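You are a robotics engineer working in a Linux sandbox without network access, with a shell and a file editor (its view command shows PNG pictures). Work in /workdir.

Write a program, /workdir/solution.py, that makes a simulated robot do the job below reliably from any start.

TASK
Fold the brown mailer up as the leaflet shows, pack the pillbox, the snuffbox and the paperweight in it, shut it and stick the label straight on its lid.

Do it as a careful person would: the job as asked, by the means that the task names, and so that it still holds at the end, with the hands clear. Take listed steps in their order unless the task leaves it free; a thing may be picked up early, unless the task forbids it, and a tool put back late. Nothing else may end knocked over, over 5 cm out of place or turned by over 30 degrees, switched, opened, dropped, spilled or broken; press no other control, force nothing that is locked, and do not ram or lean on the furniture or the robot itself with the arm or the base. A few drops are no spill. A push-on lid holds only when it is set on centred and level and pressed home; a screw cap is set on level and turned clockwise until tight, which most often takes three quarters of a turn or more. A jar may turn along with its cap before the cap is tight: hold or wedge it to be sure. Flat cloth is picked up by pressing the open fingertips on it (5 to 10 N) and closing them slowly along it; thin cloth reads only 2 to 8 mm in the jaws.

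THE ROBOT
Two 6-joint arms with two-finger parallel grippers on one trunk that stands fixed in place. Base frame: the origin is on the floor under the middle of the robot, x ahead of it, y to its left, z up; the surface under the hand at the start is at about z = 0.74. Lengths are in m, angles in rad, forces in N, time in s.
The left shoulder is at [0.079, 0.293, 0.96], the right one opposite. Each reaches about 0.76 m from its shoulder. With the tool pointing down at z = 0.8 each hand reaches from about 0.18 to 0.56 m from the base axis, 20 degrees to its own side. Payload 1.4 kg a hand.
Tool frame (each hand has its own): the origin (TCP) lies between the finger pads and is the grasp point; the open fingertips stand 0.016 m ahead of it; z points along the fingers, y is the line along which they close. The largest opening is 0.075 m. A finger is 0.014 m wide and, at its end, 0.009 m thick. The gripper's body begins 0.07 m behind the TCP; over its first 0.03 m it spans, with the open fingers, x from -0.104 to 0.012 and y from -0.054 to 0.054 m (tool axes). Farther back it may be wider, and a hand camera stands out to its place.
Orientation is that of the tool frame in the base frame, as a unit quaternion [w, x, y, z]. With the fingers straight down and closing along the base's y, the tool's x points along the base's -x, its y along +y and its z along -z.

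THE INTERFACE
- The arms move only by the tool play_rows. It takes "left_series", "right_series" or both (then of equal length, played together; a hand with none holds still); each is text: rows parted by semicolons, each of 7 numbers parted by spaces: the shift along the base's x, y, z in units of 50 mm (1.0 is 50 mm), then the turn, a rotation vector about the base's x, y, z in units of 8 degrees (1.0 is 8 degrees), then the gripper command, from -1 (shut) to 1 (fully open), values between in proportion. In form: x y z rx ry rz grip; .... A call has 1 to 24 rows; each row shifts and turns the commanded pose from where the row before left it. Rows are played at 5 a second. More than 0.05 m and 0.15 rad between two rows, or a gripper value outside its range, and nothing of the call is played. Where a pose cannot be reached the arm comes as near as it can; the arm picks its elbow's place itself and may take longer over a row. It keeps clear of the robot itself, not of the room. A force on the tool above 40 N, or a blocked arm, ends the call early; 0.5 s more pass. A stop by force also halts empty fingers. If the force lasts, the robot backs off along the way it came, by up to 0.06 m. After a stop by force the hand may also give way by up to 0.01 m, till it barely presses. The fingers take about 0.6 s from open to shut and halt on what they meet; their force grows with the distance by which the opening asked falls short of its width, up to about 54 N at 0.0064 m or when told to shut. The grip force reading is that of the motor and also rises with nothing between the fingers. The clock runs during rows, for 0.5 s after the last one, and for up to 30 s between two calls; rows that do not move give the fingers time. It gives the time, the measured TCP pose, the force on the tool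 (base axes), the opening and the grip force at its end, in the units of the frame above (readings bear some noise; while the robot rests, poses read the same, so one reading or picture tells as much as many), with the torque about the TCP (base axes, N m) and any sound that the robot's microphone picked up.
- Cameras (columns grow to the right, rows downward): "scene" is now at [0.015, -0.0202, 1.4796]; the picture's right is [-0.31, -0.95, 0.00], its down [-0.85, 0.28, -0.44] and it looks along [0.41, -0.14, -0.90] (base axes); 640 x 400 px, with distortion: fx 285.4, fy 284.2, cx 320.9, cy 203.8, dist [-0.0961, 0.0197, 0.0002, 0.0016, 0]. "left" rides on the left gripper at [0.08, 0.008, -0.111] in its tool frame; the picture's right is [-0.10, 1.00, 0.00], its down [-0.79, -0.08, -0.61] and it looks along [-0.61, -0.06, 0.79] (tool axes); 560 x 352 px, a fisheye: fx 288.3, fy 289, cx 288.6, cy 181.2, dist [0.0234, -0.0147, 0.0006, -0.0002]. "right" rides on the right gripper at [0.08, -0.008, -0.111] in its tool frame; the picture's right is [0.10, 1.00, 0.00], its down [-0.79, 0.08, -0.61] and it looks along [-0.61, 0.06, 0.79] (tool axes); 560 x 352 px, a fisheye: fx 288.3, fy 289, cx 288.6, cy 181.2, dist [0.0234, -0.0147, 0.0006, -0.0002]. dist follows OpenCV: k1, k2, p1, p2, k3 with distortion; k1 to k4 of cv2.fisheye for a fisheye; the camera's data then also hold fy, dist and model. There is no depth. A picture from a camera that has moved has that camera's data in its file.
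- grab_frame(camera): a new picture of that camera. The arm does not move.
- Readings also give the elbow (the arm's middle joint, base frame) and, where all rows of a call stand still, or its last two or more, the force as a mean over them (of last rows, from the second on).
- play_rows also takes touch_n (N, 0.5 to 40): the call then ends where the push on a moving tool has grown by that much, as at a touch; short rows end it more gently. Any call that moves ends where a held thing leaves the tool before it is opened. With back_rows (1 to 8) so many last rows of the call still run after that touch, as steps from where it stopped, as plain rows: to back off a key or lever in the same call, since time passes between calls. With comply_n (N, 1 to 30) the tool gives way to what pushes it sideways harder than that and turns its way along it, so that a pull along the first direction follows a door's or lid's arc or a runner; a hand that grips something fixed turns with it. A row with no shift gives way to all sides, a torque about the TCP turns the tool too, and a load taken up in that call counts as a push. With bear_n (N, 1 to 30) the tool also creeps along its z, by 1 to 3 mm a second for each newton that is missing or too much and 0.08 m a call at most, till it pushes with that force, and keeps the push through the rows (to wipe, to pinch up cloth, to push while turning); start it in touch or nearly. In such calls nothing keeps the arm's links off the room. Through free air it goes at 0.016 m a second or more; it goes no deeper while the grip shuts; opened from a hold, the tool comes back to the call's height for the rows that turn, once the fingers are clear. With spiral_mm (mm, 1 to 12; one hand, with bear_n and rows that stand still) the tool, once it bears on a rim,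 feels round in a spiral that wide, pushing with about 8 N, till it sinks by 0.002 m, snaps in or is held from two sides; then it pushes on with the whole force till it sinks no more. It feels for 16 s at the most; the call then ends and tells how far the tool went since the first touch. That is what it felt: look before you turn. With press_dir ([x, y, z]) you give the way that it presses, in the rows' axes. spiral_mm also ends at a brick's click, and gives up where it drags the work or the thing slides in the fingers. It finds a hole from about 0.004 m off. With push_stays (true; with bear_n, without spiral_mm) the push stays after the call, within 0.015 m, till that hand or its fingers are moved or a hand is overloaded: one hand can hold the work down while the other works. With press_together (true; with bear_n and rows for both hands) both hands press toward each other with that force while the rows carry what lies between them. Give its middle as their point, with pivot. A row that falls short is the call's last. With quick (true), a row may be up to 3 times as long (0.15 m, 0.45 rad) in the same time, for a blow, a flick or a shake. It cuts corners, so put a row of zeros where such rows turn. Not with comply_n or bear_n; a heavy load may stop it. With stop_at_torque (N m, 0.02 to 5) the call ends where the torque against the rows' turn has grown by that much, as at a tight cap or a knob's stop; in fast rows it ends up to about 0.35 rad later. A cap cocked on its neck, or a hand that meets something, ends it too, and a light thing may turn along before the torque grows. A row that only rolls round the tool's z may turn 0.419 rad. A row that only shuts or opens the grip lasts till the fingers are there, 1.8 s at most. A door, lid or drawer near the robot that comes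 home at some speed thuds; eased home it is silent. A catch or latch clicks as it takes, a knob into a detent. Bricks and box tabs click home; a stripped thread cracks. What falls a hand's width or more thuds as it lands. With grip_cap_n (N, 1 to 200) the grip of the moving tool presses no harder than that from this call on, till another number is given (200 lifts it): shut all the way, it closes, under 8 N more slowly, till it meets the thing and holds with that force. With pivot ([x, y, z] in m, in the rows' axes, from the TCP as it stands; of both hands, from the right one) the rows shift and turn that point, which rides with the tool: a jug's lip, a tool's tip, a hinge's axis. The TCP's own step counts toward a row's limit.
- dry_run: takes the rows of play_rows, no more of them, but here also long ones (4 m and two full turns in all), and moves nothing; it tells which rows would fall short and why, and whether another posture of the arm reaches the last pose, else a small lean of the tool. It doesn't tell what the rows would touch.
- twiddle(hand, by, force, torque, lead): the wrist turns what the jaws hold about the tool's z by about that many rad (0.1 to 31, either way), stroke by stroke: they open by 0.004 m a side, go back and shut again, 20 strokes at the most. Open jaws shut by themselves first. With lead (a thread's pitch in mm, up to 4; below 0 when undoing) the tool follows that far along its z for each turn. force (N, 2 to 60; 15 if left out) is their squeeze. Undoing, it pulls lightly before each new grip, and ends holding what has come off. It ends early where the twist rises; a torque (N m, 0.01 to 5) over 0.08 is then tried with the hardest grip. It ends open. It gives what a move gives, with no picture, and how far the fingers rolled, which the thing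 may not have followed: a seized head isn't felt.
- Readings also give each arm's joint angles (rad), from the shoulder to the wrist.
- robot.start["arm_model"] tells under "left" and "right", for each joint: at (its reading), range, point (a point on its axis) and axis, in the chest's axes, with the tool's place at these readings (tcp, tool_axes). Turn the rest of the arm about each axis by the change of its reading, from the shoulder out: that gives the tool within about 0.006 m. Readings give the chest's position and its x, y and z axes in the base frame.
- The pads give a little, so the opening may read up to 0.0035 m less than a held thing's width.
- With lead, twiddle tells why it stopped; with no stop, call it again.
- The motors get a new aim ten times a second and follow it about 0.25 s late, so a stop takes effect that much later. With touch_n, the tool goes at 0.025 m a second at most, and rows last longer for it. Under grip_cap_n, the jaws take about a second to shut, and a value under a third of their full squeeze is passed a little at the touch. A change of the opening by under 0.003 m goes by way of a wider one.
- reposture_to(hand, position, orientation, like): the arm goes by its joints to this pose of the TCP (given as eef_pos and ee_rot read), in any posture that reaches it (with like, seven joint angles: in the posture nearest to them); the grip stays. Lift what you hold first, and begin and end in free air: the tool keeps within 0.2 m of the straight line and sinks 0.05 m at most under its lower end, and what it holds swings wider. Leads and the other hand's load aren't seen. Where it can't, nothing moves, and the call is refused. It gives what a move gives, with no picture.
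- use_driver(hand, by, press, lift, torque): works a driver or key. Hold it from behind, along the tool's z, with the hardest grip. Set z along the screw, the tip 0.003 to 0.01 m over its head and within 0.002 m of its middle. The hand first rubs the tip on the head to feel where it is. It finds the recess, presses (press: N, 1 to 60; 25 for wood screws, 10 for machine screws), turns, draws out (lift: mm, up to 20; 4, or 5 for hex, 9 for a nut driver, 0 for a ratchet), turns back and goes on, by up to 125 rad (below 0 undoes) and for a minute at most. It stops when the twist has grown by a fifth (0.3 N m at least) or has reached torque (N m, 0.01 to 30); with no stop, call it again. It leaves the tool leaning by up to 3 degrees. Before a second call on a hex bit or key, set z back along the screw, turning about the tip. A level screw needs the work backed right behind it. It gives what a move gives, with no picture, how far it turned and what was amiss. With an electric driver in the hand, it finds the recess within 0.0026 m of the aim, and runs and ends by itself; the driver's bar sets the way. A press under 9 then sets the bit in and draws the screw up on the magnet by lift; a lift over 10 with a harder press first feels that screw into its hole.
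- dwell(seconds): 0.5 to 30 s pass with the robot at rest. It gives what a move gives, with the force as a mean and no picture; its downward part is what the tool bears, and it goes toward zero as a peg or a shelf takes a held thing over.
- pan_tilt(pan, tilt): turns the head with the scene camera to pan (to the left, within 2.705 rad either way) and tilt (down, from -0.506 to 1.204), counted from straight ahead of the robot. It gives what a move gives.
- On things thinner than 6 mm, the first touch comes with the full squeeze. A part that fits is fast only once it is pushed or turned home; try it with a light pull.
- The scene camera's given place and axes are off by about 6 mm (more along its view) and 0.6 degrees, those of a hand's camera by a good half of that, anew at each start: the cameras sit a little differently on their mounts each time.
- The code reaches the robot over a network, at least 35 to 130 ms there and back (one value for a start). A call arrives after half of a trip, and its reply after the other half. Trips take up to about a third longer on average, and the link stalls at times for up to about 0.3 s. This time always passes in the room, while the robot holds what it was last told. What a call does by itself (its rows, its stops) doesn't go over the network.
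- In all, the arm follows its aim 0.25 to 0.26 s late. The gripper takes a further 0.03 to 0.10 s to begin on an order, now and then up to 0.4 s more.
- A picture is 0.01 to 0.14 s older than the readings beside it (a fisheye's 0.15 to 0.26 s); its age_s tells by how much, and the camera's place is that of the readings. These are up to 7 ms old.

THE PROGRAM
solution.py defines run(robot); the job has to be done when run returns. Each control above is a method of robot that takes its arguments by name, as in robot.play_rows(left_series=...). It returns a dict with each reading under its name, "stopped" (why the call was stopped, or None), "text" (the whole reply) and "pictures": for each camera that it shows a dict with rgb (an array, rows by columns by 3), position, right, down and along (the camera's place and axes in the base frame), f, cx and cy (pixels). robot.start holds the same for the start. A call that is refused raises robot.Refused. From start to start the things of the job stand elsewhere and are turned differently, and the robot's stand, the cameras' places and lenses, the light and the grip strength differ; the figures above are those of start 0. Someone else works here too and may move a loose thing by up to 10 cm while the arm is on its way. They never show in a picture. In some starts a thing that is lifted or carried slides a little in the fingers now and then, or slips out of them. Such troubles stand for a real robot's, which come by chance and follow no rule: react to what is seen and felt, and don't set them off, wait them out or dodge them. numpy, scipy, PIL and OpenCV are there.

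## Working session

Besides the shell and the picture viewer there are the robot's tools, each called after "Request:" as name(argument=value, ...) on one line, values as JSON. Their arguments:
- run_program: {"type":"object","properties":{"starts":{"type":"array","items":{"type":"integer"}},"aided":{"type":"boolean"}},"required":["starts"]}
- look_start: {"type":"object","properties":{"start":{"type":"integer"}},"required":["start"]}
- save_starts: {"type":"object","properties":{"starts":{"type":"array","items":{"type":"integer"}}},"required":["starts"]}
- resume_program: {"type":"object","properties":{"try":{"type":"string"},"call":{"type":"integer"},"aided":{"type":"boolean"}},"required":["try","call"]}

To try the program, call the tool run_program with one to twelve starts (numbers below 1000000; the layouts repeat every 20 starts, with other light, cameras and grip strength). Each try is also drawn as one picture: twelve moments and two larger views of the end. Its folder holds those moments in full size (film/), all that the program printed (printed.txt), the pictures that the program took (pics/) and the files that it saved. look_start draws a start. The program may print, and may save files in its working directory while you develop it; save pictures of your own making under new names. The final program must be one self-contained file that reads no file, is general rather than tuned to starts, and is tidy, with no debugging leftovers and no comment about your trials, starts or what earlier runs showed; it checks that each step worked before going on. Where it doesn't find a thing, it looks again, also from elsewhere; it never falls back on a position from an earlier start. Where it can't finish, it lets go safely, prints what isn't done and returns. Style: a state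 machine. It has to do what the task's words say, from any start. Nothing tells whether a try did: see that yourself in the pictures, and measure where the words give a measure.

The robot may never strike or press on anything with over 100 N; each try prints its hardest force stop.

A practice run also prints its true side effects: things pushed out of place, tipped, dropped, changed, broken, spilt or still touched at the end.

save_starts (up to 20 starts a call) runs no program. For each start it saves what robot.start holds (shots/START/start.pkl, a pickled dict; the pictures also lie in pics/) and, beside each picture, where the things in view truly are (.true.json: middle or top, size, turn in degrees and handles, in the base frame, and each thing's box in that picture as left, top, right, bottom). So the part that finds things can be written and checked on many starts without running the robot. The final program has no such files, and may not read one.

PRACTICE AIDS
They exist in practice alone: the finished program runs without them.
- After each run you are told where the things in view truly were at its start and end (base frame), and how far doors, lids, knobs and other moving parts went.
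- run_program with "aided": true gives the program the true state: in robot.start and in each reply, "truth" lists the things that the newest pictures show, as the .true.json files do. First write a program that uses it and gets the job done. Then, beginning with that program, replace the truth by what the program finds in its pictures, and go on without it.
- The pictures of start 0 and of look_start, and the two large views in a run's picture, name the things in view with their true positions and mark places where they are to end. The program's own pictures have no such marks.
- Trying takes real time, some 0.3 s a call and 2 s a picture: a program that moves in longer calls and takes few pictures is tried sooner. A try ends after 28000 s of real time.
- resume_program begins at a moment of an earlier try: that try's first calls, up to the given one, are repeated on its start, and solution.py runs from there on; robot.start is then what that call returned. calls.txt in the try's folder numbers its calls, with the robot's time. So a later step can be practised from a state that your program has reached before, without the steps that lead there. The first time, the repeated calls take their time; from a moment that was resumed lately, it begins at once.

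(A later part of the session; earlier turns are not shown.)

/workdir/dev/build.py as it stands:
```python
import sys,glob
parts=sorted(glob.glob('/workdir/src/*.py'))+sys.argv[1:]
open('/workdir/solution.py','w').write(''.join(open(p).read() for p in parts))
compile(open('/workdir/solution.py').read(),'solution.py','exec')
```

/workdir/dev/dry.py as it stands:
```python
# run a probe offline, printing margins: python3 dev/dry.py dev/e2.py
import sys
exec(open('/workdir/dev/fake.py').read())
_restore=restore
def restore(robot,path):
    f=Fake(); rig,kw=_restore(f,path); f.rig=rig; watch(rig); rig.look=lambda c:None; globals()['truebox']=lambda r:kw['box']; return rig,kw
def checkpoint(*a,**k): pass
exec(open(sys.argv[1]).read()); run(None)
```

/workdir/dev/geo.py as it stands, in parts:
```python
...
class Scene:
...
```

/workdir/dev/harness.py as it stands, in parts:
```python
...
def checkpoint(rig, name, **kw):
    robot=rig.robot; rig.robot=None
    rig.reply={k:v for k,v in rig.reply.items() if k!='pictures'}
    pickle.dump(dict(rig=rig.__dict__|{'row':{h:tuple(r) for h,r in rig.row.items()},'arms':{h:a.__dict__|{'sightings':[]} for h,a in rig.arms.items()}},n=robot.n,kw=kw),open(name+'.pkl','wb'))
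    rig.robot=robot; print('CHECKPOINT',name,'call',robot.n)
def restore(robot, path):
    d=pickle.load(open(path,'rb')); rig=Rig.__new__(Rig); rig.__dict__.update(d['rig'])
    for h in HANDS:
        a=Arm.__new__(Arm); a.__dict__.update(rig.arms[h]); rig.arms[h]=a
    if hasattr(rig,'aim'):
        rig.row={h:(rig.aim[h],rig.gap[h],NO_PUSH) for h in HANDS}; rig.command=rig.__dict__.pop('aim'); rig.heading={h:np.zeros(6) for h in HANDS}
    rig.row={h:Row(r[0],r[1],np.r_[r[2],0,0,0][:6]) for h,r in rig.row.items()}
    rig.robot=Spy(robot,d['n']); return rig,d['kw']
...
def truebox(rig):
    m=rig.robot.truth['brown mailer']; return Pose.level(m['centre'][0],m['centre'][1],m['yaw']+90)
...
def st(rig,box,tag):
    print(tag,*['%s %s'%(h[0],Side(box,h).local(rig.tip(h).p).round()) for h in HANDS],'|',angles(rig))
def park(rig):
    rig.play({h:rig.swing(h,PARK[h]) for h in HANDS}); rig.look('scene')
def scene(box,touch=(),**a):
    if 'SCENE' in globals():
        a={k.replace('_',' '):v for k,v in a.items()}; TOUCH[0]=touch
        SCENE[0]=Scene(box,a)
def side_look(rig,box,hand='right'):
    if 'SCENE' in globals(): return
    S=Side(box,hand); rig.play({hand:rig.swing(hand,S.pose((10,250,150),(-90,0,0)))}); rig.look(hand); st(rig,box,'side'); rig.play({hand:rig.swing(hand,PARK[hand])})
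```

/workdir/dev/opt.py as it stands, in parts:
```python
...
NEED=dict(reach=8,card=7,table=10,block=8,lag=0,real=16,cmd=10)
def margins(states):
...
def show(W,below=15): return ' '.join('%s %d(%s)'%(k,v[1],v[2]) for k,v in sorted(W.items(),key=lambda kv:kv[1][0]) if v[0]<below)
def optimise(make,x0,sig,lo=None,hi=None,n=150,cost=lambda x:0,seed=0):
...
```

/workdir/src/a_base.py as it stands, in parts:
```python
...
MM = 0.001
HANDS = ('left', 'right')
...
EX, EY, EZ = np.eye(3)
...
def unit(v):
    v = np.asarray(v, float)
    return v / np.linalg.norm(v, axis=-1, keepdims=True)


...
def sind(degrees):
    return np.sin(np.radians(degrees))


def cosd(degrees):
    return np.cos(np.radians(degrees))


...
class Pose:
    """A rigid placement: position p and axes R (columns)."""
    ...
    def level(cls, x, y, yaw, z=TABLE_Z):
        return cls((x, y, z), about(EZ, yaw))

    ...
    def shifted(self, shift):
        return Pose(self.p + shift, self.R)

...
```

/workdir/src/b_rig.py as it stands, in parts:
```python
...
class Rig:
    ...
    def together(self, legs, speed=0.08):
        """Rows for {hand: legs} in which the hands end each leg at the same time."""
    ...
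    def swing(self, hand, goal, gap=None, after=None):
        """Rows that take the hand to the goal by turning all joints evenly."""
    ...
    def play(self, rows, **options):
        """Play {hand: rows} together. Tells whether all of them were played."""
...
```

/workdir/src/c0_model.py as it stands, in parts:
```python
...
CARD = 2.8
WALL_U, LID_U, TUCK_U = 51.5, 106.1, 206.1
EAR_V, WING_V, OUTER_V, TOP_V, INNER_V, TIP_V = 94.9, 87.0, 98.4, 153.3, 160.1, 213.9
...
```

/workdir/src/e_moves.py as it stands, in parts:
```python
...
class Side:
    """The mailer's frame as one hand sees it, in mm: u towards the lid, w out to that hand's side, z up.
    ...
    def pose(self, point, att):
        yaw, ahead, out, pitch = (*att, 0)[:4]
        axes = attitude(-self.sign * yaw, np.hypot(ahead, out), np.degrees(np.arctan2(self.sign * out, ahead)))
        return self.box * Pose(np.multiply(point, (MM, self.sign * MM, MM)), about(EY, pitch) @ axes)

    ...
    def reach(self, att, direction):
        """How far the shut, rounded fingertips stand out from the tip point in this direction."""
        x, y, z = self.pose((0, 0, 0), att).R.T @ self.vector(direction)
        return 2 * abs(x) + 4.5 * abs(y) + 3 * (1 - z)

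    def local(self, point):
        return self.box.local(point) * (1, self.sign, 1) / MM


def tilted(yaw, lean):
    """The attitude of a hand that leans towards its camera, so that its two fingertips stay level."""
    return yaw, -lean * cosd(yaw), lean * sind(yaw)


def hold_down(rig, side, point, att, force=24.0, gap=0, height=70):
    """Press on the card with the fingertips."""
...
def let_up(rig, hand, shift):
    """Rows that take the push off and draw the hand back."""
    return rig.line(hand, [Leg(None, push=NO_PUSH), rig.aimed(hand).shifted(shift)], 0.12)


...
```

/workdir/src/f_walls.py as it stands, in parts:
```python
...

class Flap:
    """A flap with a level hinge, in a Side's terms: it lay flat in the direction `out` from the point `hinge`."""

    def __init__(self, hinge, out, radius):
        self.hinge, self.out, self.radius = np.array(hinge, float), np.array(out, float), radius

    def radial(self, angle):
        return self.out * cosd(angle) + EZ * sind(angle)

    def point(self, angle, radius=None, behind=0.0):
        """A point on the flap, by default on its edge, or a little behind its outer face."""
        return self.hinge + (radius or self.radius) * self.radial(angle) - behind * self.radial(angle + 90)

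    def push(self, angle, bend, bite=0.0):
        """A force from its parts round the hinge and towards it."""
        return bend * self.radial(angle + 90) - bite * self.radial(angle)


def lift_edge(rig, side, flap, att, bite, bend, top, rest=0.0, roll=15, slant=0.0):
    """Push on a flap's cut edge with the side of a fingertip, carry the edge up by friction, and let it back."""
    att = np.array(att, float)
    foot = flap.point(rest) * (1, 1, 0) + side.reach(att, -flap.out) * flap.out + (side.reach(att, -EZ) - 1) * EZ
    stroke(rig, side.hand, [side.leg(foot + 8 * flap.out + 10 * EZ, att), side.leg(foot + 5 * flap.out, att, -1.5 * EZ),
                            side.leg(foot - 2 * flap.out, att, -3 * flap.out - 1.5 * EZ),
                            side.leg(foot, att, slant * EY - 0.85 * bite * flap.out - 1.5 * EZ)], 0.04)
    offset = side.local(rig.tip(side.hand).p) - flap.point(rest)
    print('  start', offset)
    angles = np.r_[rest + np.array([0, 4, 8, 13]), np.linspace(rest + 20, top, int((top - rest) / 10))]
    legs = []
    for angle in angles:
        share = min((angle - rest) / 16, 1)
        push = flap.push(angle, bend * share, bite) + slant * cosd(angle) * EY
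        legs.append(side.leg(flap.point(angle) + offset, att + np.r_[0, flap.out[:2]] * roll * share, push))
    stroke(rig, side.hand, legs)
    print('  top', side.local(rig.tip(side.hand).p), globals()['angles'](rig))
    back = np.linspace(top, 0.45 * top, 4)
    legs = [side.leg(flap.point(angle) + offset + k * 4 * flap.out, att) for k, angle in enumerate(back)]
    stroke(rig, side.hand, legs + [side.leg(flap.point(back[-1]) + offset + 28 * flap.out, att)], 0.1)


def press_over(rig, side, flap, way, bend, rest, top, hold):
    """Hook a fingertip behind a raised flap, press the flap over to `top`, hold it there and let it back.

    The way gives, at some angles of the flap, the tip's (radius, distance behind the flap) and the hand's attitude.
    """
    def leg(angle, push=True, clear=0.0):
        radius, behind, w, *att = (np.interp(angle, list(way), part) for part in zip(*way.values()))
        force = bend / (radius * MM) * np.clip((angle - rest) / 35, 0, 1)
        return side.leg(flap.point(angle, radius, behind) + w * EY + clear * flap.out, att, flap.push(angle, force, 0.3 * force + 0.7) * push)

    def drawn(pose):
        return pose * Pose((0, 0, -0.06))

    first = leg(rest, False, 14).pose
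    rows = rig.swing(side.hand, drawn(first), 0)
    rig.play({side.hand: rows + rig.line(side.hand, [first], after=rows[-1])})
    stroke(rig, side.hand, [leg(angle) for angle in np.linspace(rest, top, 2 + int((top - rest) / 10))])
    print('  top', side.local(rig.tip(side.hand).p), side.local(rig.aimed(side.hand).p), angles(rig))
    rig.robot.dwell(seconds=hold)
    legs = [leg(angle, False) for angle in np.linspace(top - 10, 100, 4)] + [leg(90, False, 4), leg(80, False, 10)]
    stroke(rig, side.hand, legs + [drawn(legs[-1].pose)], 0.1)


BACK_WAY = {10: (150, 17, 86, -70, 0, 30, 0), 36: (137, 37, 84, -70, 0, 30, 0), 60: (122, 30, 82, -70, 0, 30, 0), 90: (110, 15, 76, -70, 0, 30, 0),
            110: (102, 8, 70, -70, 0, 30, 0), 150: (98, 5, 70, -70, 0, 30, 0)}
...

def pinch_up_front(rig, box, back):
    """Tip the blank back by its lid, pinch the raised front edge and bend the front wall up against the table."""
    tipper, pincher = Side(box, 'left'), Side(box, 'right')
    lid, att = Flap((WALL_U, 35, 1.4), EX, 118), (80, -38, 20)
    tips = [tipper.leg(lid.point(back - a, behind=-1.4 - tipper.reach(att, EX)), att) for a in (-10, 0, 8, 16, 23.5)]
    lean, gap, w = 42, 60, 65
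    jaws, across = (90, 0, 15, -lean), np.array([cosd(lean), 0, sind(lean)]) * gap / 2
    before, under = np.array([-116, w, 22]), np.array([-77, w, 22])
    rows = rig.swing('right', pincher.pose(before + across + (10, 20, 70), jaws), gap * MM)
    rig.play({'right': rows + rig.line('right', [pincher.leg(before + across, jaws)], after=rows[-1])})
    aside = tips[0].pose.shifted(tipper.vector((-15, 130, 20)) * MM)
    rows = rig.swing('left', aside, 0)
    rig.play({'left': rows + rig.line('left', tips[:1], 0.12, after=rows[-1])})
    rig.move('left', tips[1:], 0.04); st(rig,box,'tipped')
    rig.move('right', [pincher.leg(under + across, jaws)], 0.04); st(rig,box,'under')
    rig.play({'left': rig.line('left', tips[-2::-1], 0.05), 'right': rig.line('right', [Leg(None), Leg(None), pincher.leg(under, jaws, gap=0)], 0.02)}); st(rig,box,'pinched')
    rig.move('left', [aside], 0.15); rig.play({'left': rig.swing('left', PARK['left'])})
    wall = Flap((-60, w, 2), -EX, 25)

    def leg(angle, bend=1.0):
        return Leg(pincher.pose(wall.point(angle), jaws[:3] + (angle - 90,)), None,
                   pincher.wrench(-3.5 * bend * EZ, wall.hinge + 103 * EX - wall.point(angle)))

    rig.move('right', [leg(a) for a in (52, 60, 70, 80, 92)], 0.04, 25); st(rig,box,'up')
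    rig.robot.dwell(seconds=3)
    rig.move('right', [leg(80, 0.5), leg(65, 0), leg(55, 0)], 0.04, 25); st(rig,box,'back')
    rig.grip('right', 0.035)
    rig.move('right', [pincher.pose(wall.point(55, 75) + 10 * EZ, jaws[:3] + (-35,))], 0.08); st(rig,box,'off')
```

Request:
resume_program(try="044_start16", call=69, aided=true)

```text
start 16: the program ran to its end; ended at 251 s after 48 calls; force stops 0; side effects: none; picture: runs/046_start16/film.png
truly, at the start (base frame, m): brown mailer middle [0.369, -0.034, 0.741], turned -101.0 degrees; pillbox middle [0.295, 0.306, 0.751], turned -124.0 degrees; brown mailer inside top [0.373, -0.035, 0.743], turned -101.0 degrees; snuffbox middle [0.502, 0.289, 0.751], turned -43.0 degrees; paperweight middle [0.364, 0.264, 0.751], turned -109.0 degrees; label middle [0.346, -0.382, 0.815], turned -68.0 degrees; label feeder middle [0.388, -0.365, 0.777], turned -68.0 degrees; brown mailer left front ear middle [0.316, 0.096, 0.741], turned to -0.0 degrees (shut 90.0, open 0.0); brown mailer left inner wall middle [0.406, 0.149, 0.741], turned to -0.0 degrees (shut 90.0, open 0.0); brown mailer left wall top middle [0.4, 0.12, 0.741], turned to -0.0 degrees (shut 90.0, open 0.0); brown mailer left outer wall middle [0.394, 0.09, 0.741], turned to -0.0 degrees (shut 90.0, open 0.0); brown mailer front wall middle [0.292, -0.018, 0.741], turned to 0.0 degrees (shut 90.0, open 0.0); brown mailer left back ear middle [0.469, 0.066, 0.741], turned to 0.0 degrees (shut 90.0, open 0.0); brown mailer right inner wall middle [0.333, -0.217, 0.741], turned to 0.0 degrees (shut 90.0, open 0.0); brown mailer back wall middle [0.447, -0.049, 0.741], turned to -0.0 degrees (shut 90.0, open 0.0); brown mailer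 right wall top middle [0.339, -0.188, 0.741], turned to -0.0 degrees (shut 90.0, open 0.0)
truly, at the end (base frame, m): brown mailer middle [0.357, 0.007, 0.742], turned -92.0 degrees; pillbox middle [0.295, 0.306, 0.751], turned -124.0 degrees; brown mailer inside top [0.361, 0.007, 0.743], turned -92.0 degrees; snuffbox middle [0.502, 0.289, 0.751], turned -43.0 degrees; paperweight middle [0.364, 0.264, 0.751], turned -109.0 degrees; label middle [0.346, -0.382, 0.815], turned -68.0 degrees; label feeder middle [0.388, -0.365, 0.777], turned -68.0 degrees; brown mailer left inner wall middle [0.363, 0.194, 0.742], turned to 0.6 degrees (shut 90.0, open 0.0); brown mailer right inner wall middle [0.35, -0.18, 0.742], turned to -0.0 degrees (shut 90.0, open 0.0); brown mailer left wall top middle [0.362, 0.164, 0.742], turned to -0.6 degrees (shut 90.0, open 0.0); brown mailer left front ear middle [0.283, 0.127, 0.742], turned to 0.2 degrees (shut 90.0, open 0.0); brown mailer right wall top middle [0.351, -0.15, 0.742], turned to -0.0 degrees (shut 90.0, open 0.0); brown mailer left outer wall middle [0.361, 0.133, 0.742], turned to -0.0 degrees (shut 90.0, open 0.0); brown mailer left lid wing middle [0.45, 0.111, 0.84], turned to 0.0 degrees (shut 90.0, open 0.0); brown mailer right lid wing middle [0.442, -0.103, 0.84], turned to 1.4 degrees (shut 90.0, open 0.0); brown mailer right front ear middle [0.275, -0.108, 0.742], turned to 0.0 degrees (shut 90.0, open 0.0)
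truly, parts that move: brown mailer left front ear turns from 90 (shut) to 0 (open) degrees: -0 at the start, -0 to 0.2 on the way, 0.2 at the end; brown mailer left inner wall turns from 90 (shut) to 0 (open) degrees: -0 at the start, -0 to 0.7 on the way, 0.6 at the end; brown mailer left wall top turns from 90 (shut) to 0 (open) degrees: -0 at the start, -0.6 to -0 on the way, -0.6 at the end; brown mailer left outer wall turns from 90 (shut) to 0 (open) degrees: -0 at the start, -0.1 to -0 on the way, -0 at the end; brown mailer front wall turns from 90 (shut) to 0 (open) degrees: 0 at the start, 0 to 0 on the way, 0 at the end; brown mailer left back ear turns from 90 (shut) to 0 (open) degrees: 0 at the start, -10.7 to 0.2 on the way, -0.7 at the end; brown mailer right inner wall turns from 90 (shut) to 0 (open) degrees: 0 at the start, 0 to 0 on the way, -0 at the end; brown mailer back wall turns from 90 (shut) to 0 (open) degrees: -0 at the start, -0 to 141.2 on the way, 66.9 at the end
hold l [-11. 174.   2.] r [187. 171. 128.] | B=26 Rlidw=1 | box [306  -1 742] -2 t0
  top [-23.6  78.8  55.2] [-27.1  70.   60.8] B=139 LBe=-4 lid=18 RBe=-4 Rlidw=1 | box [306  -1 742] -2 t0
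off l [-12. 173.   2.] r [ 98. 108. 160.] | B=82 lid=5 Rlidw=1 | box [305  -1 742] -2 t0
side l [-72. 398. 230.] r [  7. 250. 148.] | B=82 lid=5 Rlidw=1 | box [305  -1 742] -2 t0
slid l [-117.  393.  232.] r [-109.  408.  229.] | Rlidw=1 | box [351   6 741] -1 t0
side l [-117.  393.  232.] r [  7. 251. 148.] | B=76 lid=4 Rlidw=1 | box [351   6 741] -1 t0
CHECKPOINT p4 call 89
   [call 90] stopped in row 19 (right hand): the arm was blocked (arm near the robot's body); the commanded pose is now the measured one ["right hand out of reach, approached as far as the arm can: row 19 (row 19: the arm would meet the robot's body; short by 0.01 m and 0.0 rad)", "stopped in row 19 (right hand): the arm was blocked (arm near the robot's body); the commanded pose is now the measured one"]
tipped l [110.  35. 105.] r [-88.  85. 104.] | B=72 lid=4 Rlidw=1 | box [355   6 755] -2 t15
   [call 93] None ["right hand out of reach, approached as far as the arm can: row 10 (row 10: the arm would meet the robot's body; short by 0.007 m and 0.0 rad)"]
under l [110.  34. 105.] r [-59.  66.  51.] | B=66 lid=4 Rlidw=1 | box [357   7 749] -2 t9
   [call 94] None ["right hand out of reach, approached as far as the arm can: row 3 (row 3: the arm would meet the robot's body; short by 0.006 m and 0.0 rad)"]
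pinched l [ 87.  34. 113.] r [-58.  65.  51.] | B=66 lid=4 Rlidw=1 | box [357   7 741] -2 t0
   [call 97] None ["right hand out of reach, approached as far as the arm can: row 1 (row 1: the arm would meet the robot's body; short by 0.015 m and 0.052 rad)"]
up l [-116.  391.  230.] r [-58.  65.  51.] | B=66 lid=4 Rlidw=1 | box [357   7 741] -2 t0
back l [-116.  391.  230.] r [-64.  60.  45.] | B=66 lid=4 Rlidw=1 | box [357   7 741] -2 t0
off l [-116.  391.  230.] r [-92.  60.  95.] | B=66 lid=4 Rlidw=1 | box [357   7 741] -2 t0
end l [-116.  392.  230.] r [-93. 403. 252.] | Rlidw=1 | box [357   7 741] -2 t0
CHECKPOINT p5 call 103
hold l [-11. 171.   2.] r [-92. 406. 252.] | B=66 lid=4 | box [357   7 742] -2 t0
  top [-25.6 -41.1   5.2] [-18.6 -78.   23. ] B=66 lid=4 | box [356   7 742] -2 t0
off l [-10. 171.   2.] r [-75. -44. 105.] | B=66 lid=4 | box [356   7 742] -2 t0
side l [-129.  389.  230.] r [ 19. 244. 172.] | B=66 lid=4 Rlidw=1 | box [357   7 742] -2 t0
CHECKPOINT p6 call 117
```

View /workdir/runs/046_start16/film.png

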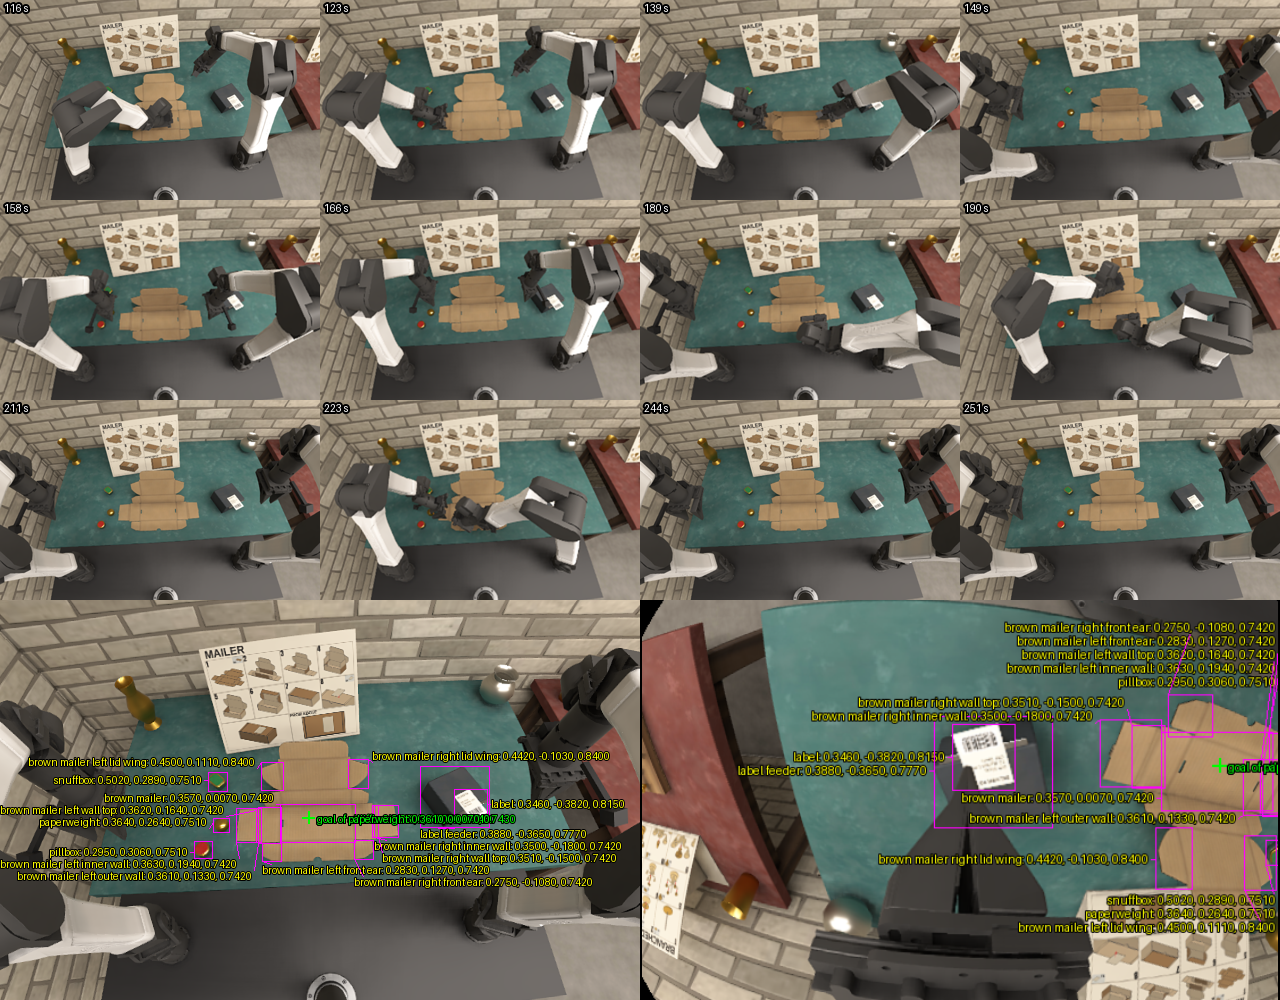

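```bash
cd /workdir; sed -n '78,92p' runs/046_start16/calls.txt; ls runs/046_start16/pics
```

```text
78 148.7 s grab_frame
79 152.1 s play_rows
80 152.2 s grab_frame
81 155.6 s play_rows
82 157.9 s play_rows
83 163.7 s play_rows
84 166.3 s play_rows
85 168.7 s play_rows
86 168.8 s grab_frame
87 172.3 s play_rows
88 172.4 s grab_frame
89 175.8 s play_rows
90 180.2 s play_rows
91 184.9 s play_rows
92 187.7 s play_rows
103_scene.json
103_scene.png
105_right.json
105_right.png
113_scene.json
113_scene.png
115_right.json
115_right.png
133_scene.json
133_scene.png
146_scene.json
146_scene.png
148_right.json
148_right.png
```

```bash
cd /workdir
python3 - <<'E'
s=open('/workdir/src/f_walls.py').read()
s=s.replace("radius, behind, w, *att = (","radius, behind, w, moment, bite, *att = (")
s=s.replace("force = bend / (radius * MM) * np.clip((angle - rest) / 35, 0, 1)","force = moment / (radius * MM) * np.clip((angle - rest) / 35, 0, 1)")
s=s.replace("0.3 * force + 0.7) * push)","bite * force + 0.7) * push)")
s=s.replace("way, bend, rest, top, hold","way, rest, top, hold")
a=s.index('BACK_WAY = '); b=s.index('def pinch_up_front')
s=s[:a]+'''BACK_WAY = {10: (150, 17, 86, 0.33, 0.3, -70, 0, 30, 0),
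            36: (137, 37, 84, 0.33, 0.3, -70, 0, 30, 0),
            60: (122, 30, 82, 0.33, 0.3, -70, 0, 30, 0),
            90: (105, 15, 76, 0.33, 0.6, -70, 6, 30, 0),
            108: (78, 9, 70, 0.33, 0.9, -70, 16, 32, 0),
            122: (56, 7, 68, 0.34, 0.9, -70, 16, 32, 0),
            135: (54, 6, 68, 0.38, 0.5, -70, 8, 30, 0),
            155: (54, 5, 68, 0.62, 0.3, -70, 0, 30, 0)}
FRONT_WAY = {44: (47, 15, -78, 0.33, 0.3, 70, 0, 41, -9),
             70: (41, 10, -78, 0.33, 0.3, 70, 0, 41, -12),
             90: (39, 7, -78, 0.33, 0.3, 70, 0, 41, -15),
             132: (41, 6, -78, 0.38, 0.3, 70, 0, 41, -9),
             155: (42, 5, -78, 0.6, 0.2, 70, 0, 41, -6)}


'''+s[b:]
open('/workdir/src/f_walls.py','w').write(s)
s=open('/workdir/src/e_moves.py').read()
s+='''

def shove(rig, box, goal, w=178):
    """Push the card by the edges of its two side flaps, to or from the robot, till it lies level with the goal."""
    way, att, legs = np.sign(box.local(goal.p)[0]), (90, 0, 5), {}
    for hand in HANDS:
        first, last = Side(box, hand), Side(goal, hand)
        edge = -way * (48 + first.reach(att, EX))
        legs[hand] = [first.leg((edge - way * 14, w, 10), att), first.leg((edge - way * 10, w, -1), att, -1.5 * EZ),
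                      first.leg((edge - way * 4, w, -1), att, (1.5 * way, 0, -1.5)), last.leg((edge, w, -1), att, (1.5 * way, 0, -1.5)),
                      last.leg((edge - way * 8, w, 4), att), last.leg((edge - way * 20, w + 20, 70), att)]
    rig.play({hand: rig.swing(hand, legs[hand][0].pose.shifted(0.06 * EZ), 0) for hand in HANDS})
    return rig.play(rig.together(legs, 0.05))
'''
open('/workdir/src/e_moves.py','w').write(s)
E
cat > dev/g2.py <<'E'
exec(open('/workdir/dev/opt.py').read())
for x in (0.305,0.40):
  box=Pose.level(x,0,0);L,R=Side(box,'left'),Side(box,'right')
  f=Flap((WALL_U,0,1.4),EX,143); H=L.leg((-10,172,3),tilted(92,42),(0,0,-22),60)
  for a in (36,60,75,90,100,108,115,122,130,140,150,160)[2*(x>.35):]:
    r,b,w,m,bi,*att=(np.interp(a,list(BACK_WAY),p) for p in zip(*BACK_WAY.values()))
    leg=R.leg(f.point(a,r,b)+w*EY,att,f.push(a,m/r*1000,bi*m/r*1000))
    print(a,show(margins([(Scene(box,{'back':a}),{'right':(leg,('lid','back')),'left':(H,())})]),8))
E
python3 dev/g2.py
cat > dev/e2.py <<'E'
def run(robot):
    rig,kw=restore(robot,'/workdir/runs/044_start16/p2.pkl'); box=kw['box']
    L,R=Side(box,'left'),Side(box,'right')
    scene(box,back=26)
    hold_down(rig,L,(-10,172,3),tilted(92,42),22,60); st(rig,box,'hold')
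    press_over(rig,R,Flap((WALL_U,0,1.4),EX,143),BACK_WAY,26,160,6); st(rig,box,'off')
    scene(box,back=92)
    rig.play({'left':let_up(rig,'left',(0,0.03,0.08))})
    park(rig); side_look(rig,box); box=truebox(rig)
    goal=Pose.level(0.405,0,0)
    shove(rig,box,goal); scene(goal,back=90); park(rig); box=truebox(rig) if rig.robot.truth else goal; st(rig,box,'slid')
    side_look(rig,box)
    checkpoint(rig,'p4',box=box)
E
python3 dev/dry.py dev/e2.py | grep -E 'real|other|card|block';  python3 dev/build.py dev/harness.py dev/e2.py
```

```text
36 r.card 0(finger/right wing@0) l.table 17(cam@0)
60 r.card -1(finger/right wing@0) l.table 17(cam@0)
75 r.card -1(finger/right wing@0) l.table 17(cam@0)
90 r.card 0(finger/right wing@0) l.card 11(body/left wing@0) l.table 17(cam@0)
100 r.card 6(tip/right wing@0) l.card 13(body/left wing@0) l.table 17(cam@0)
108 r.card 4(tip/right wing@0) l.table 17(cam@0)
115 r.card 3(tip/right wing@0) l.table 17(cam@0)
122 r.card 3(tip/right wing@0) l.table 17(cam@0)
130 r.card 3(tip/right wing@0) l.table 17(cam@0)
140 r.card 3(tip/right wing@0) l.table 17(cam@0)
150 r.card 2(tip/right wing@0) l.table 17(cam@0)
160 r.card 2(tip/right wing@0) l.table 17(cam@0)
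75 r.card -1(finger/right wing@0) l.table 17(cam@0)
90 r.card 0(finger/right wing@0) l.card 11(body/left wing@0) l.table 17(cam@0)
100 r.card 6(tip/right wing@0) l.card 13(body/left wing@0) l.table 17(cam@0)
108 r.card 4(tip/right wing@0) l.table 17(cam@0)
115 r.card 3(tip/right wing@0) l.table 17(cam@0)
122 r.card 3(tip/right wing@0) l.table 17(cam@0)
130 r.card 3(tip/right wing@0) l.table 17(cam@0)
140 r.card 3(tip/right wing@0) l.table 17(cam@0)
150 r.card 2(tip/right wing@0) l.table 17(cam@0)
160 r.card 2(tip/right wing@0) l.table 17(cam@0)
press_ove<run    r.card 7(finger/right wing@9/10)
stroke<press_ove r.card -4(tip/right wing@4/30) l.table 17(cam@0/30)
run<<module>     l.table 17(cam@0/10) l.card 11(body/left wing@0/10)
shove<run        l.block 10(body@6/30) l.card -17(link@12/30) r.block 5(body@6/30) r.card -19(link@12/30)
```

```bash
cd /workdir; python3 - <<'E'
s=open('/workdir/src/f_walls.py').read()
s=s.replace("122: (56, 7, 68, 0.34, 0.9, -70, 16, 32, 0)","122: (56, 7, 66, 0.34, 0.9, -70, 16, 28, 0)").replace("135: (54, 6, 68, 0.38, 0.5, -70, 8, 30, 0)","135: (54, 6, 66, 0.38, 0.5, -70, 10, 20, 0)").replace("155: (54, 5, 68, 0.62, 0.3, -70, 0, 30, 0)","155: (54, 5, 66, 0.62, 0.3, -70, 0, 12, 0)")
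open('/workdir/src/f_walls.py','w').write(s)
E
python3 dev/g2.py | head -12;  python3 dev/build.py dev/harness.py dev/e2.py
```

```text
36 r.card 0(finger/right wing@0) l.table 17(cam@0)
60 r.card -1(finger/right wing@0) l.table 17(cam@0)
75 r.card -1(finger/right wing@0) l.table 17(cam@0)
90 r.card 0(finger/right wing@0) l.card 11(body/left wing@0) l.table 17(cam@0)
100 r.card 6(tip/right wing@0) l.card 13(body/left wing@0) l.table 17(cam@0)
108 r.card 4(tip/right wing@0) l.table 17(cam@0)
115 r.card 4(tip/right wing@0) l.table 17(cam@0)
122 r.card 4(tip/right wing@0) l.table 17(cam@0)
130 r.card 4(tip/right wing@0) l.table 17(cam@0)
140 r.card 5(tip/right wing@0) l.table 17(cam@0)
150 r.card 6(tip/right wing@0) l.table 17(cam@0)
160 r.card 6(tip/right wing@0) l.table 17(cam@0)
```

Request:
resume_program(try="044_start16", call=69, aided=true)

```text
start 16: the program ran to its end; ended at 178 s after 20 calls; force stops 0; side effects: none; picture: runs/047_start16/film.png
truly, at the start (base frame, m): brown mailer middle [0.369, -0.034, 0.741], turned -101.0 degrees; pillbox middle [0.295, 0.306, 0.751], turned -124.0 degrees; brown mailer inside top [0.373, -0.035, 0.743], turned -101.0 degrees; snuffbox middle [0.502, 0.289, 0.751], turned -43.0 degrees; paperweight middle [0.364, 0.264, 0.751], turned -109.0 degrees; label middle [0.346, -0.382, 0.815], turned -68.0 degrees; label feeder middle [0.388, -0.365, 0.777], turned -68.0 degrees; brown mailer left front ear middle [0.316, 0.096, 0.741], turned to -0.0 degrees (shut 90.0, open 0.0); brown mailer left inner wall middle [0.406, 0.149, 0.741], turned to -0.0 degrees (shut 90.0, open 0.0); brown mailer left wall top middle [0.4, 0.12, 0.741], turned to -0.0 degrees (shut 90.0, open 0.0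); brown mailer left outer wall middle [0.394, 0.09, 0.741], turned to -0.0 degrees (shut 90.0, open 0.0); brown mailer front wall middle [0.292, -0.018, 0.741], turned to 0.0 degrees (shut 90.0, open 0.0); brown mailer left back ear middle [0.469, 0.066, 0.741], turned to 0.0 degrees (shut 90.0, open 0.0); brown mailer right inner wall middle [0.333, -0.217, 0.741], turned to 0.0 degrees (shut 90.0, open 0.0); brown mailer back wall middle [0.447, -0.049, 0.741], turned to -0.0 degrees (shut 90.0, open 0.0); brown mailer right wall top middle [0.339, -0.188, 0.741], turned to -0.0 degrees (shut 90.0, open 0.0)
truly, at the end (base frame, m): brown mailer middle [0.375, -0.004, 0.742], turned -92.0 degrees; pillbox middle [0.295, 0.306, 0.751], turned -124.0 degrees; brown mailer inside top [0.379, -0.004, 0.743], turned -92.0 degrees; snuffbox middle [0.502, 0.289, 0.751], turned -43.0 degrees; paperweight middle [0.364, 0.264, 0.751], turned -109.0 degrees; label middle [0.346, -0.382, 0.815], turned -68.0 degrees; label feeder middle [0.388, -0.365, 0.777], turned -68.0 degrees; brown mailer right inner wall middle [0.369, -0.191, 0.742], turned to 0.1 degrees (shut 90.0, open 0.0); brown mailer left inner wall middle [0.38, 0.183, 0.742], turned to 0.2 degrees (shut 90.0, open 0.0); brown mailer right wall top middle [0.37, -0.161, 0.742], turned to -0.0 degrees (shut 90.0, open 0.0); brown mailer left wall top middle [0.379, 0.153, 0.742], turned to -0.2 degrees (shut 90.0, open 0.0); brown mailer right front ear middle [0.294, -0.119, 0.742], turned to 0.1 degrees (shut 90.0, open 0.0); brown mailer right lid wing middle [0.439, -0.113, 0.846], turned to 1.1 degrees (shut 90.0, open 0.0); brown mailer left front ear middle [0.3, 0.116, 0.742], turned to 0.0 degrees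 (shut 90.0, open 0.0); brown mailer right outer wall middle [0.371, -0.13, 0.742], turned to -0.0 degrees (shut 90.0, open 0.0); brown mailer left lid wing middle [0.446, 0.101, 0.846], turned to 0.0 degrees (shut 90.0, open 0.0)
truly, parts that move: brown mailer left front ear turns from 90 (shut) to 0 (open) degrees: -0 at the start, -0 to -0 on the way, 0 at the end; brown mailer left inner wall turns from 90 (shut) to 0 (open) degrees: -0 at the start, -0 to 0.8 on the way, 0.2 at the end; brown mailer left wall top turns from 90 (shut) to 0 (open) degrees: -0 at the start, -0.7 to -0 on the way, -0.2 at the end; brown mailer left outer wall turns from 90 (shut) to 0 (open) degrees: -0 at the start, -0.1 to 0.1 on the way, 0.1 at the end; brown mailer front wall turns from 90 (shut) to 0 (open) degrees: 0 at the start, 0 to 0.1 on the way, 0.1 at the end; brown mailer left back ear turns from 90 (shut) to 0 (open) degrees: 0 at the start, -44.6 to 0.2 on the way, -21.1 at the end; brown mailer right inner wall turns from 90 (shut) to 0 (open) degrees: 0 at the start, 0 to 0.1 on the way, 0.1 at the end; brown mailer back wall turns from 90 (shut) to 0 (open) degrees: -0 at the start, -0 to 150.8 on the way, 80.7 at the end
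hold l [-11. 174.   2.] r [187. 171. 128.] | B=26 Rlidw=1 | box [306  -1 742] -2 t0
  top [ 3.6 76.  34.8] [ 2.5 66.  24.6] B=143 LBe=-10 lid=13 RBe=-10 Rlidw=1 | box [306  -1 741] -2 t0
off l [-12. 174.   2.] r [102. 109. 157.] | B=88 LBe=-21 lid=1 RBe=-21 Rlidw=1 | box [306  -1 742] -2 t0
side l [-72. 399. 230.] r [  8. 250. 148.] | B=88 lid=1 RBe=-21 Rlidw=1 | box [306  -1 742] -2 t0
slid l [-149.  398.  230.] r [-125.  400.  228.] | Rlidw=1 | box [375  -4 742] -2 t0
side l [-150.  399.  230.] r [  6. 251. 146.] | B=80 RBe=-21 Rlidw=1 | box [375  -4 742] -2 t0
CHECKPOINT p4 call 89
```

```bash
cd /workdir; cat > dev/e2.py <<'E'
def run(robot):
    rig,kw=restore(robot,'/workdir/runs/047_start16/p4.pkl'); box=kw['box']
    scene(box,back=80)
    side_look(rig,box)
    goal=Pose.level(0.425,-0.004,0)
    way, att, legs, w = 1, (90, 0, 5), {}, 178
    for hand in HANDS:
        first, last = Side(box, hand), Side(goal, hand)
        edge = -way * (48 + first.reach(att, EX))
        legs[hand] = [first.leg((edge - way * 14, w, 10), att), first.leg((edge - way * 10, w, -1), att, -1.5 * EZ),
                      first.leg((edge - way * 4, w, -1), att, (1.5 * way, 0, -1.5))]+[first.leg((edge+d, w, -1), att, (1.5 * way, 0, -1.5)) for d in (5,15,25,35)]+[first.leg((edge+27, w, 4), att), first.leg((edge+15, w + 20, 70), att)]
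    rig.play({hand: rig.swing(hand, legs[hand][0].pose.shifted(0.06 * EZ), 0) for hand in HANDS}); st(rig,box,'above')
    for k in range(9):
        rig.play(rig.together({h:legs[h][k:k+1] for h in HANDS}, 0.05)); st(rig,box,k)
E
python3 dev/dry.py dev/e2.py | grep -E 'real|other|card|block';  python3 dev/build.py dev/harness.py dev/e2.py
```

```text
run<<module>     l.card 8(link@1/2) r.card 7(link@1/2)
run<<module>     l.card 1(link@1/2) r.card 0(link@1/2)
run<<module>     l.card 7(link@0/1) r.card 7(link@0/1)
```

Request:
resume_program(try="047_start16", call=89, aided=true)

```text
start 16: the program ran to its end; ended at 200 s after 13 calls; force stops 0; side effects: none; picture: runs/048_start16/film.png
truly, at the start (base frame, m): brown mailer middle [0.369, -0.034, 0.741], turned -101.0 degrees; pillbox middle [0.295, 0.306, 0.751], turned -124.0 degrees; brown mailer inside top [0.373, -0.035, 0.743], turned -101.0 degrees; snuffbox middle [0.502, 0.289, 0.751], turned -43.0 degrees; paperweight middle [0.364, 0.264, 0.751], turned -109.0 degrees; label middle [0.346, -0.382, 0.815], turned -68.0 degrees; label feeder middle [0.388, -0.365, 0.777], turned -68.0 degrees; brown mailer left front ear middle [0.316, 0.096, 0.741], turned to -0.0 degrees (shut 90.0, open 0.0); brown mailer left inner wall middle [0.406, 0.149, 0.741], turned to -0.0 degrees (shut 90.0, open 0.0); brown mailer left wall top middle [0.4, 0.12, 0.741], turned to -0.0 degrees (shut 90.0, open 0.0); brown mailer left outer wall middle [0.394, 0.09, 0.741], turned to -0.0 degrees (shut 90.0, open 0.0); brown mailer front wall middle [0.292, -0.018, 0.741], turned to 0.0 degrees (shut 90.0, open 0.0); brown mailer left back ear middle [0.469, 0.066, 0.741], turned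 to 0.0 degrees (shut 90.0, open 0.0); brown mailer right inner wall middle [0.333, -0.217, 0.741], turned to 0.0 degrees (shut 90.0, open 0.0); brown mailer back wall middle [0.447, -0.049, 0.741], turned to -0.0 degrees (shut 90.0, open 0.0); brown mailer right wall top middle [0.339, -0.188, 0.741], turned to -0.0 degrees (shut 90.0, open 0.0)
truly, at the end (base frame, m): brown mailer middle [0.398, -0.005, 0.741], turned -94.0 degrees; pillbox middle [0.295, 0.306, 0.751], turned -124.0 degrees; brown mailer inside top [0.402, -0.005, 0.743], turned -94.0 degrees; paperweight middle [0.364, 0.264, 0.751], turned -109.0 degrees; label middle [0.346, -0.382, 0.815], turned -68.0 degrees; brown mailer right inner wall middle [0.383, -0.191, 0.741], turned to 0.0 degrees (shut 90.0, open 0.0); brown mailer right wall top middle [0.385, -0.161, 0.742], turned to -0.0 degrees (shut 90.0, open 0.0); brown mailer left inner wall middle [0.412, 0.181, 0.742], turned to 0.1 degrees (shut 90.0, open 0.0); brown mailer left front ear middle [0.329, 0.118, 0.742], turned to 0.0 degrees (shut 90.0, open 0.0); brown mailer right front ear middle [0.311, -0.116, 0.742], turned to 0.1 degrees (shut 90.0, open 0.0); brown mailer right outer wall middle [0.388, -0.131, 0.742], turned to 0.0 degrees (shut 90.0, open 0.0); brown mailer left outer wall middle [0.407, 0.121, 0.742], turned to 0.0 degrees (shut 90.0, open 0.0); brown mailer right lid wing middle [0.457, -0.117, 0.846], turned to 1.0 degrees (shut 90.0, open 0.0); brown mailer right back ear middle [0.453, -0.125, 0.766], turned to -22.2 degrees (shut 90.0, open 0.0); brown mailer left lid wing middle [0.474, 0.096, 0.846], turned to 0.0 degrees (shut 90.0, open 0.0); brown mailer left back ear middle [0.471, 0.105, 0.766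], turned to -21.7 degrees (shut 90.0, open 0.0)
truly, parts that move: brown mailer left front ear turns from 90 (shut) to 0 (open) degrees: -0 at the start, -0 to -0 on the way, 0 at the end; brown mailer left inner wall turns from 90 (shut) to 0 (open) degrees: -0 at the start, -0 to 0.8 on the way, 0.1 at the end; brown mailer left wall top turns from 90 (shut) to 0 (open) degrees: -0 at the start, -0 to -0 on the way, -0 at the end; brown mailer left outer wall turns from 90 (shut) to 0 (open) degrees: -0 at the start, -0.1 to 0.1 on the way, 0 at the end; brown mailer front wall turns from 90 (shut) to 0 (open) degrees: 0 at the start, 0 to 0.1 on the way, 0.1 at the end; brown mailer left back ear turns from 90 (shut) to 0 (open) degrees: 0 at the start, -46.4 to 0.2 on the way, -21.7 at the end; brown mailer right inner wall turns from 90 (shut) to 0 (open) degrees: 0 at the start, 0 to 0.1 on the way, 0 at the end; brown mailer back wall turns from 90 (shut) to 0 (open) degrees: -0 at the start, -0 to 151.3 on the way, 80 at the end
side l [-150.  399.  230.] r [  8. 250. 148.] | B=80 lid=2 RBe=-22 Rlidw=1 | box [375  -2 742] -1 t0
above l [-69. 177.  70.] r [-73. 177.  68.] | LBe=-21 RBe=-22 Rlidw=1 | box [375  -2 742] -1 t0
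0 l [-70. 177.  10.] r [-72. 177.   8.] | LBe=-21 RBe=-22 Rlidw=1 | box [375  -2 742] -1 t0
1 l [-67. 178.  -1.] r [-71. 178.  -2.] | LBe=-21 RBe=-22 Rlidw=1 | box [375  -2 742] -1 t0
2 l [-57. 176.  -1.] r [-69. 179.  -1.] | LBe=-21 RBe=-22 Rlidw=1 | box [375  -2 741] -2 t0
3 l [-44. 175.  -1.] r [-68. 178.  -1.] | LBe=-21 RBe=-22 Rlidw=1 | box [380  -3 742] -4 t0
4 l [-33. 174.  -1.] r [-68. 178.  -1.] | LBe=-21 RBe=-22 Rlidw=1 | box [385  -5 742] -7 t0
5 l [-25. 175.  -1.] r [-66. 179.  -1.] | LBe=-21 RBe=-22 Rlidw=1 | box [387  -5 742] -8 t0
6 l [-21. 176.  -1.] r [-58. 180.  -1.] | LBe=-21 RBe=-22 Rlidw=1 | box [390  -5 742] -9 t0
7 l [-32. 178.   3.] r [-42. 179.   2.] | LBe=-21 RBe=-22 Rlidw=1 | box [396  -5 742] -5 t0
8 l [-42. 198.  69.] r [-44. 196.  67.] | LBe=-21 RBe=-22 Rlidw=1 | box [398  -5 741] -4 t0
```

```bash
cd /workdir
python3 - <<'E'
s=open('/workdir/src/f_walls.py').read()
a=s.index('class Flap'); b=s.index('    def point')
s=s[:a]+'''class Flap:
    """A flap in a Side's terms. Unfolded, it runs from the point `hinge` in the direction `out`; it folds towards `up`."""

    def __init__(self, hinge, out, radius, up=EZ, along=EY):
        self.hinge, self.out, self.radius = np.array(hinge, float), np.array(out, float), radius
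        self.up, self.along = up, along

    def radial(self, angle):
        return self.out * cosd(angle) + self.up * sind(angle)

'''+s[b:]
s=s.replace("flap.point(angle, radius, behind) + w * EY + clear * flap.out","flap.point(angle, radius, behind) + w * flap.along - clear * unit(flap.radial(angle + 90) * (1, 1, 0))")
s=s.replace("def lift_edge",'''def ear_flap(wall, angle):
    """The ear of the front or back wall, with that wall at this angle."""
    way = 1 if wall == 'back' else -1
    wall = Flap((way * WALL_U, EAR_V, CARD / 2), way * EX, 55)
    return Flap(wall.hinge, EY, 48, wall.radial(angle + 90), wall.radial(angle))


def lift_edge''')
open('/workdir/src/f_walls.py','w').write(s)
E
cat > dev/g3.py <<'E'
exec(open('/workdir/dev/opt.py').read())
NEED.update(card=8)
def states(wall,x,phis,X=0.39,walls=(76,88)):
    box=Pose.level(X,0,0);L,R=Side(box,'left'),Side(box,'right'); H=L.leg((-10,172,3),tilted(92,42),(0,0,-22),60); S=[]
    for W in walls:
      for phi in phis:
        f=ear_flap(wall,W); r,z,*att=x; n=f.radial(phi+90)
        leg=R.leg(f.point(phi,r,1.4+R.reach(att,n))+z*f.along,att,f.push(phi,2.5,1))
        S.append((Scene(box,{'back':W,'front':W,'right %s ear'%wall:phi,'right %s ear'%('back' if wall=='front' else 'front'):-20 if wall=='front' else 90}),{'right':(leg,('right %s ear'%wall,)),'left':(H,())}))
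    return S
if __name__=='__main__':
  for wall,G in (('front',{0:(-70,-12,15),45:(-70,-10,15),90:(-70,-5,15),125:(-70,0,15),158:(-70,5,15)}),('back',{-20:(-70,12,35),0:(-70,10,35),45:(-70,0,35),90:(-70,-15,30),125:(-70,-25,25),158:(-70,-30,20)})):
    for phi,att in G.items():
        x=(36,16,*att); print(wall,phi,show(margins(states(wall,x,[phi])),4))
        optimise(lambda x:states(wall,x,[phi]),x,(2,3,8,5,5),(30,12,-85,-45,0),(40,30,130,25,50),n=40,cost=lambda y:0.15*(y[1]-12)+0.04*np.abs(y[2:]-np.array(att)).sum())
E
python3 dev/g3.py
```

```text
front 0 r.card 0(finger/right front ear@0)
best -3.1 [ 40.  30. -67. -23.  32.] l.card 12(body/left wing@1) r.card 14(finger/right front ear@0) l.table 17(cam@0) r.reach 17(j3@0)
front 45 r.card 3(finger/right front ear@0)
best -1.7 [ 40.  12. -62. -31.  28.] r.card 11(finger/right front ear@0) l.card 12(body/left wing@1) l.table 17(cam@0) r.reach 20(j3@0)
front 90 r.card 5(finger/right front ear@0)
best -1.3 [ 33.  12. -70.  -5.  34.] r.card 10(finger/right front ear@1) l.card 12(body/left wing@1) l.table 17(cam@0) r.table 18(body@1)
front 125 r.card 3(body/right wing@1)
best -1.6 [ 39.  12. -69.   1.  33.] r.card 9(body/right wing@1) l.card 12(body/left wing@1) l.table 17(cam@0) r.table 24(body@1)
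front 158 r.card 2(body/right wing@1)
best -4.5 [ 33.  13. -70.   5.  16.] r.card 4(finger/right front ear@1) l.card 12(body/left wing@1) l.table 17(cam@0)
back -20 r.card -1(finger/right back ear@0)
best -8.3 [ 39.  16. -72.  22.  26.] r.card 2(finger/right back ear@0) r.reach 8(c4@0) l.card 12(body/left wing@1) l.table 17(cam@0) r.table 17(body@0)
back 0 r.card 0(finger/right back ear@0)
best -2.8 [ 40.  28. -74.  14.  39.] l.card 12(body/left wing@1) r.card 12(finger/right back ear@0) l.table 17(cam@0) r.table 20(body@0)
back 45 r.card 7(finger/right back ear@0)
best -1.9 [ 40.  12. -70.   6.  35.] r.card 8(finger/right back ear@0) l.card 12(body/left wing@1) l.table 17(cam@0) r.table 18(body@1)
back 90 r.card 6(body/right wing@1)
best -2.6 [ 36.  12. -61. -17.  31.] r.card 7(tip/right front ear@1) l.card 12(body/left wing@1) l.table 17(cam@0)
back 125 r.card -2(finger/right front ear@1)
best -5.6 [ 32.  22. -72. -22.  30.] r.card 5(finger/right front ear@1) l.card 12(body/left wing@1) l.table 17(cam@0) r.reach 22(c6@1)
back 158 r.card 0(body/right wing@1)
best -7.4 [ 33.  20. -85. -29.  19.] r.reach 5(c6@1) r.card 6(body/right wing@1) l.card 12(body/left wing@1) l.table 17(cam@0)
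```

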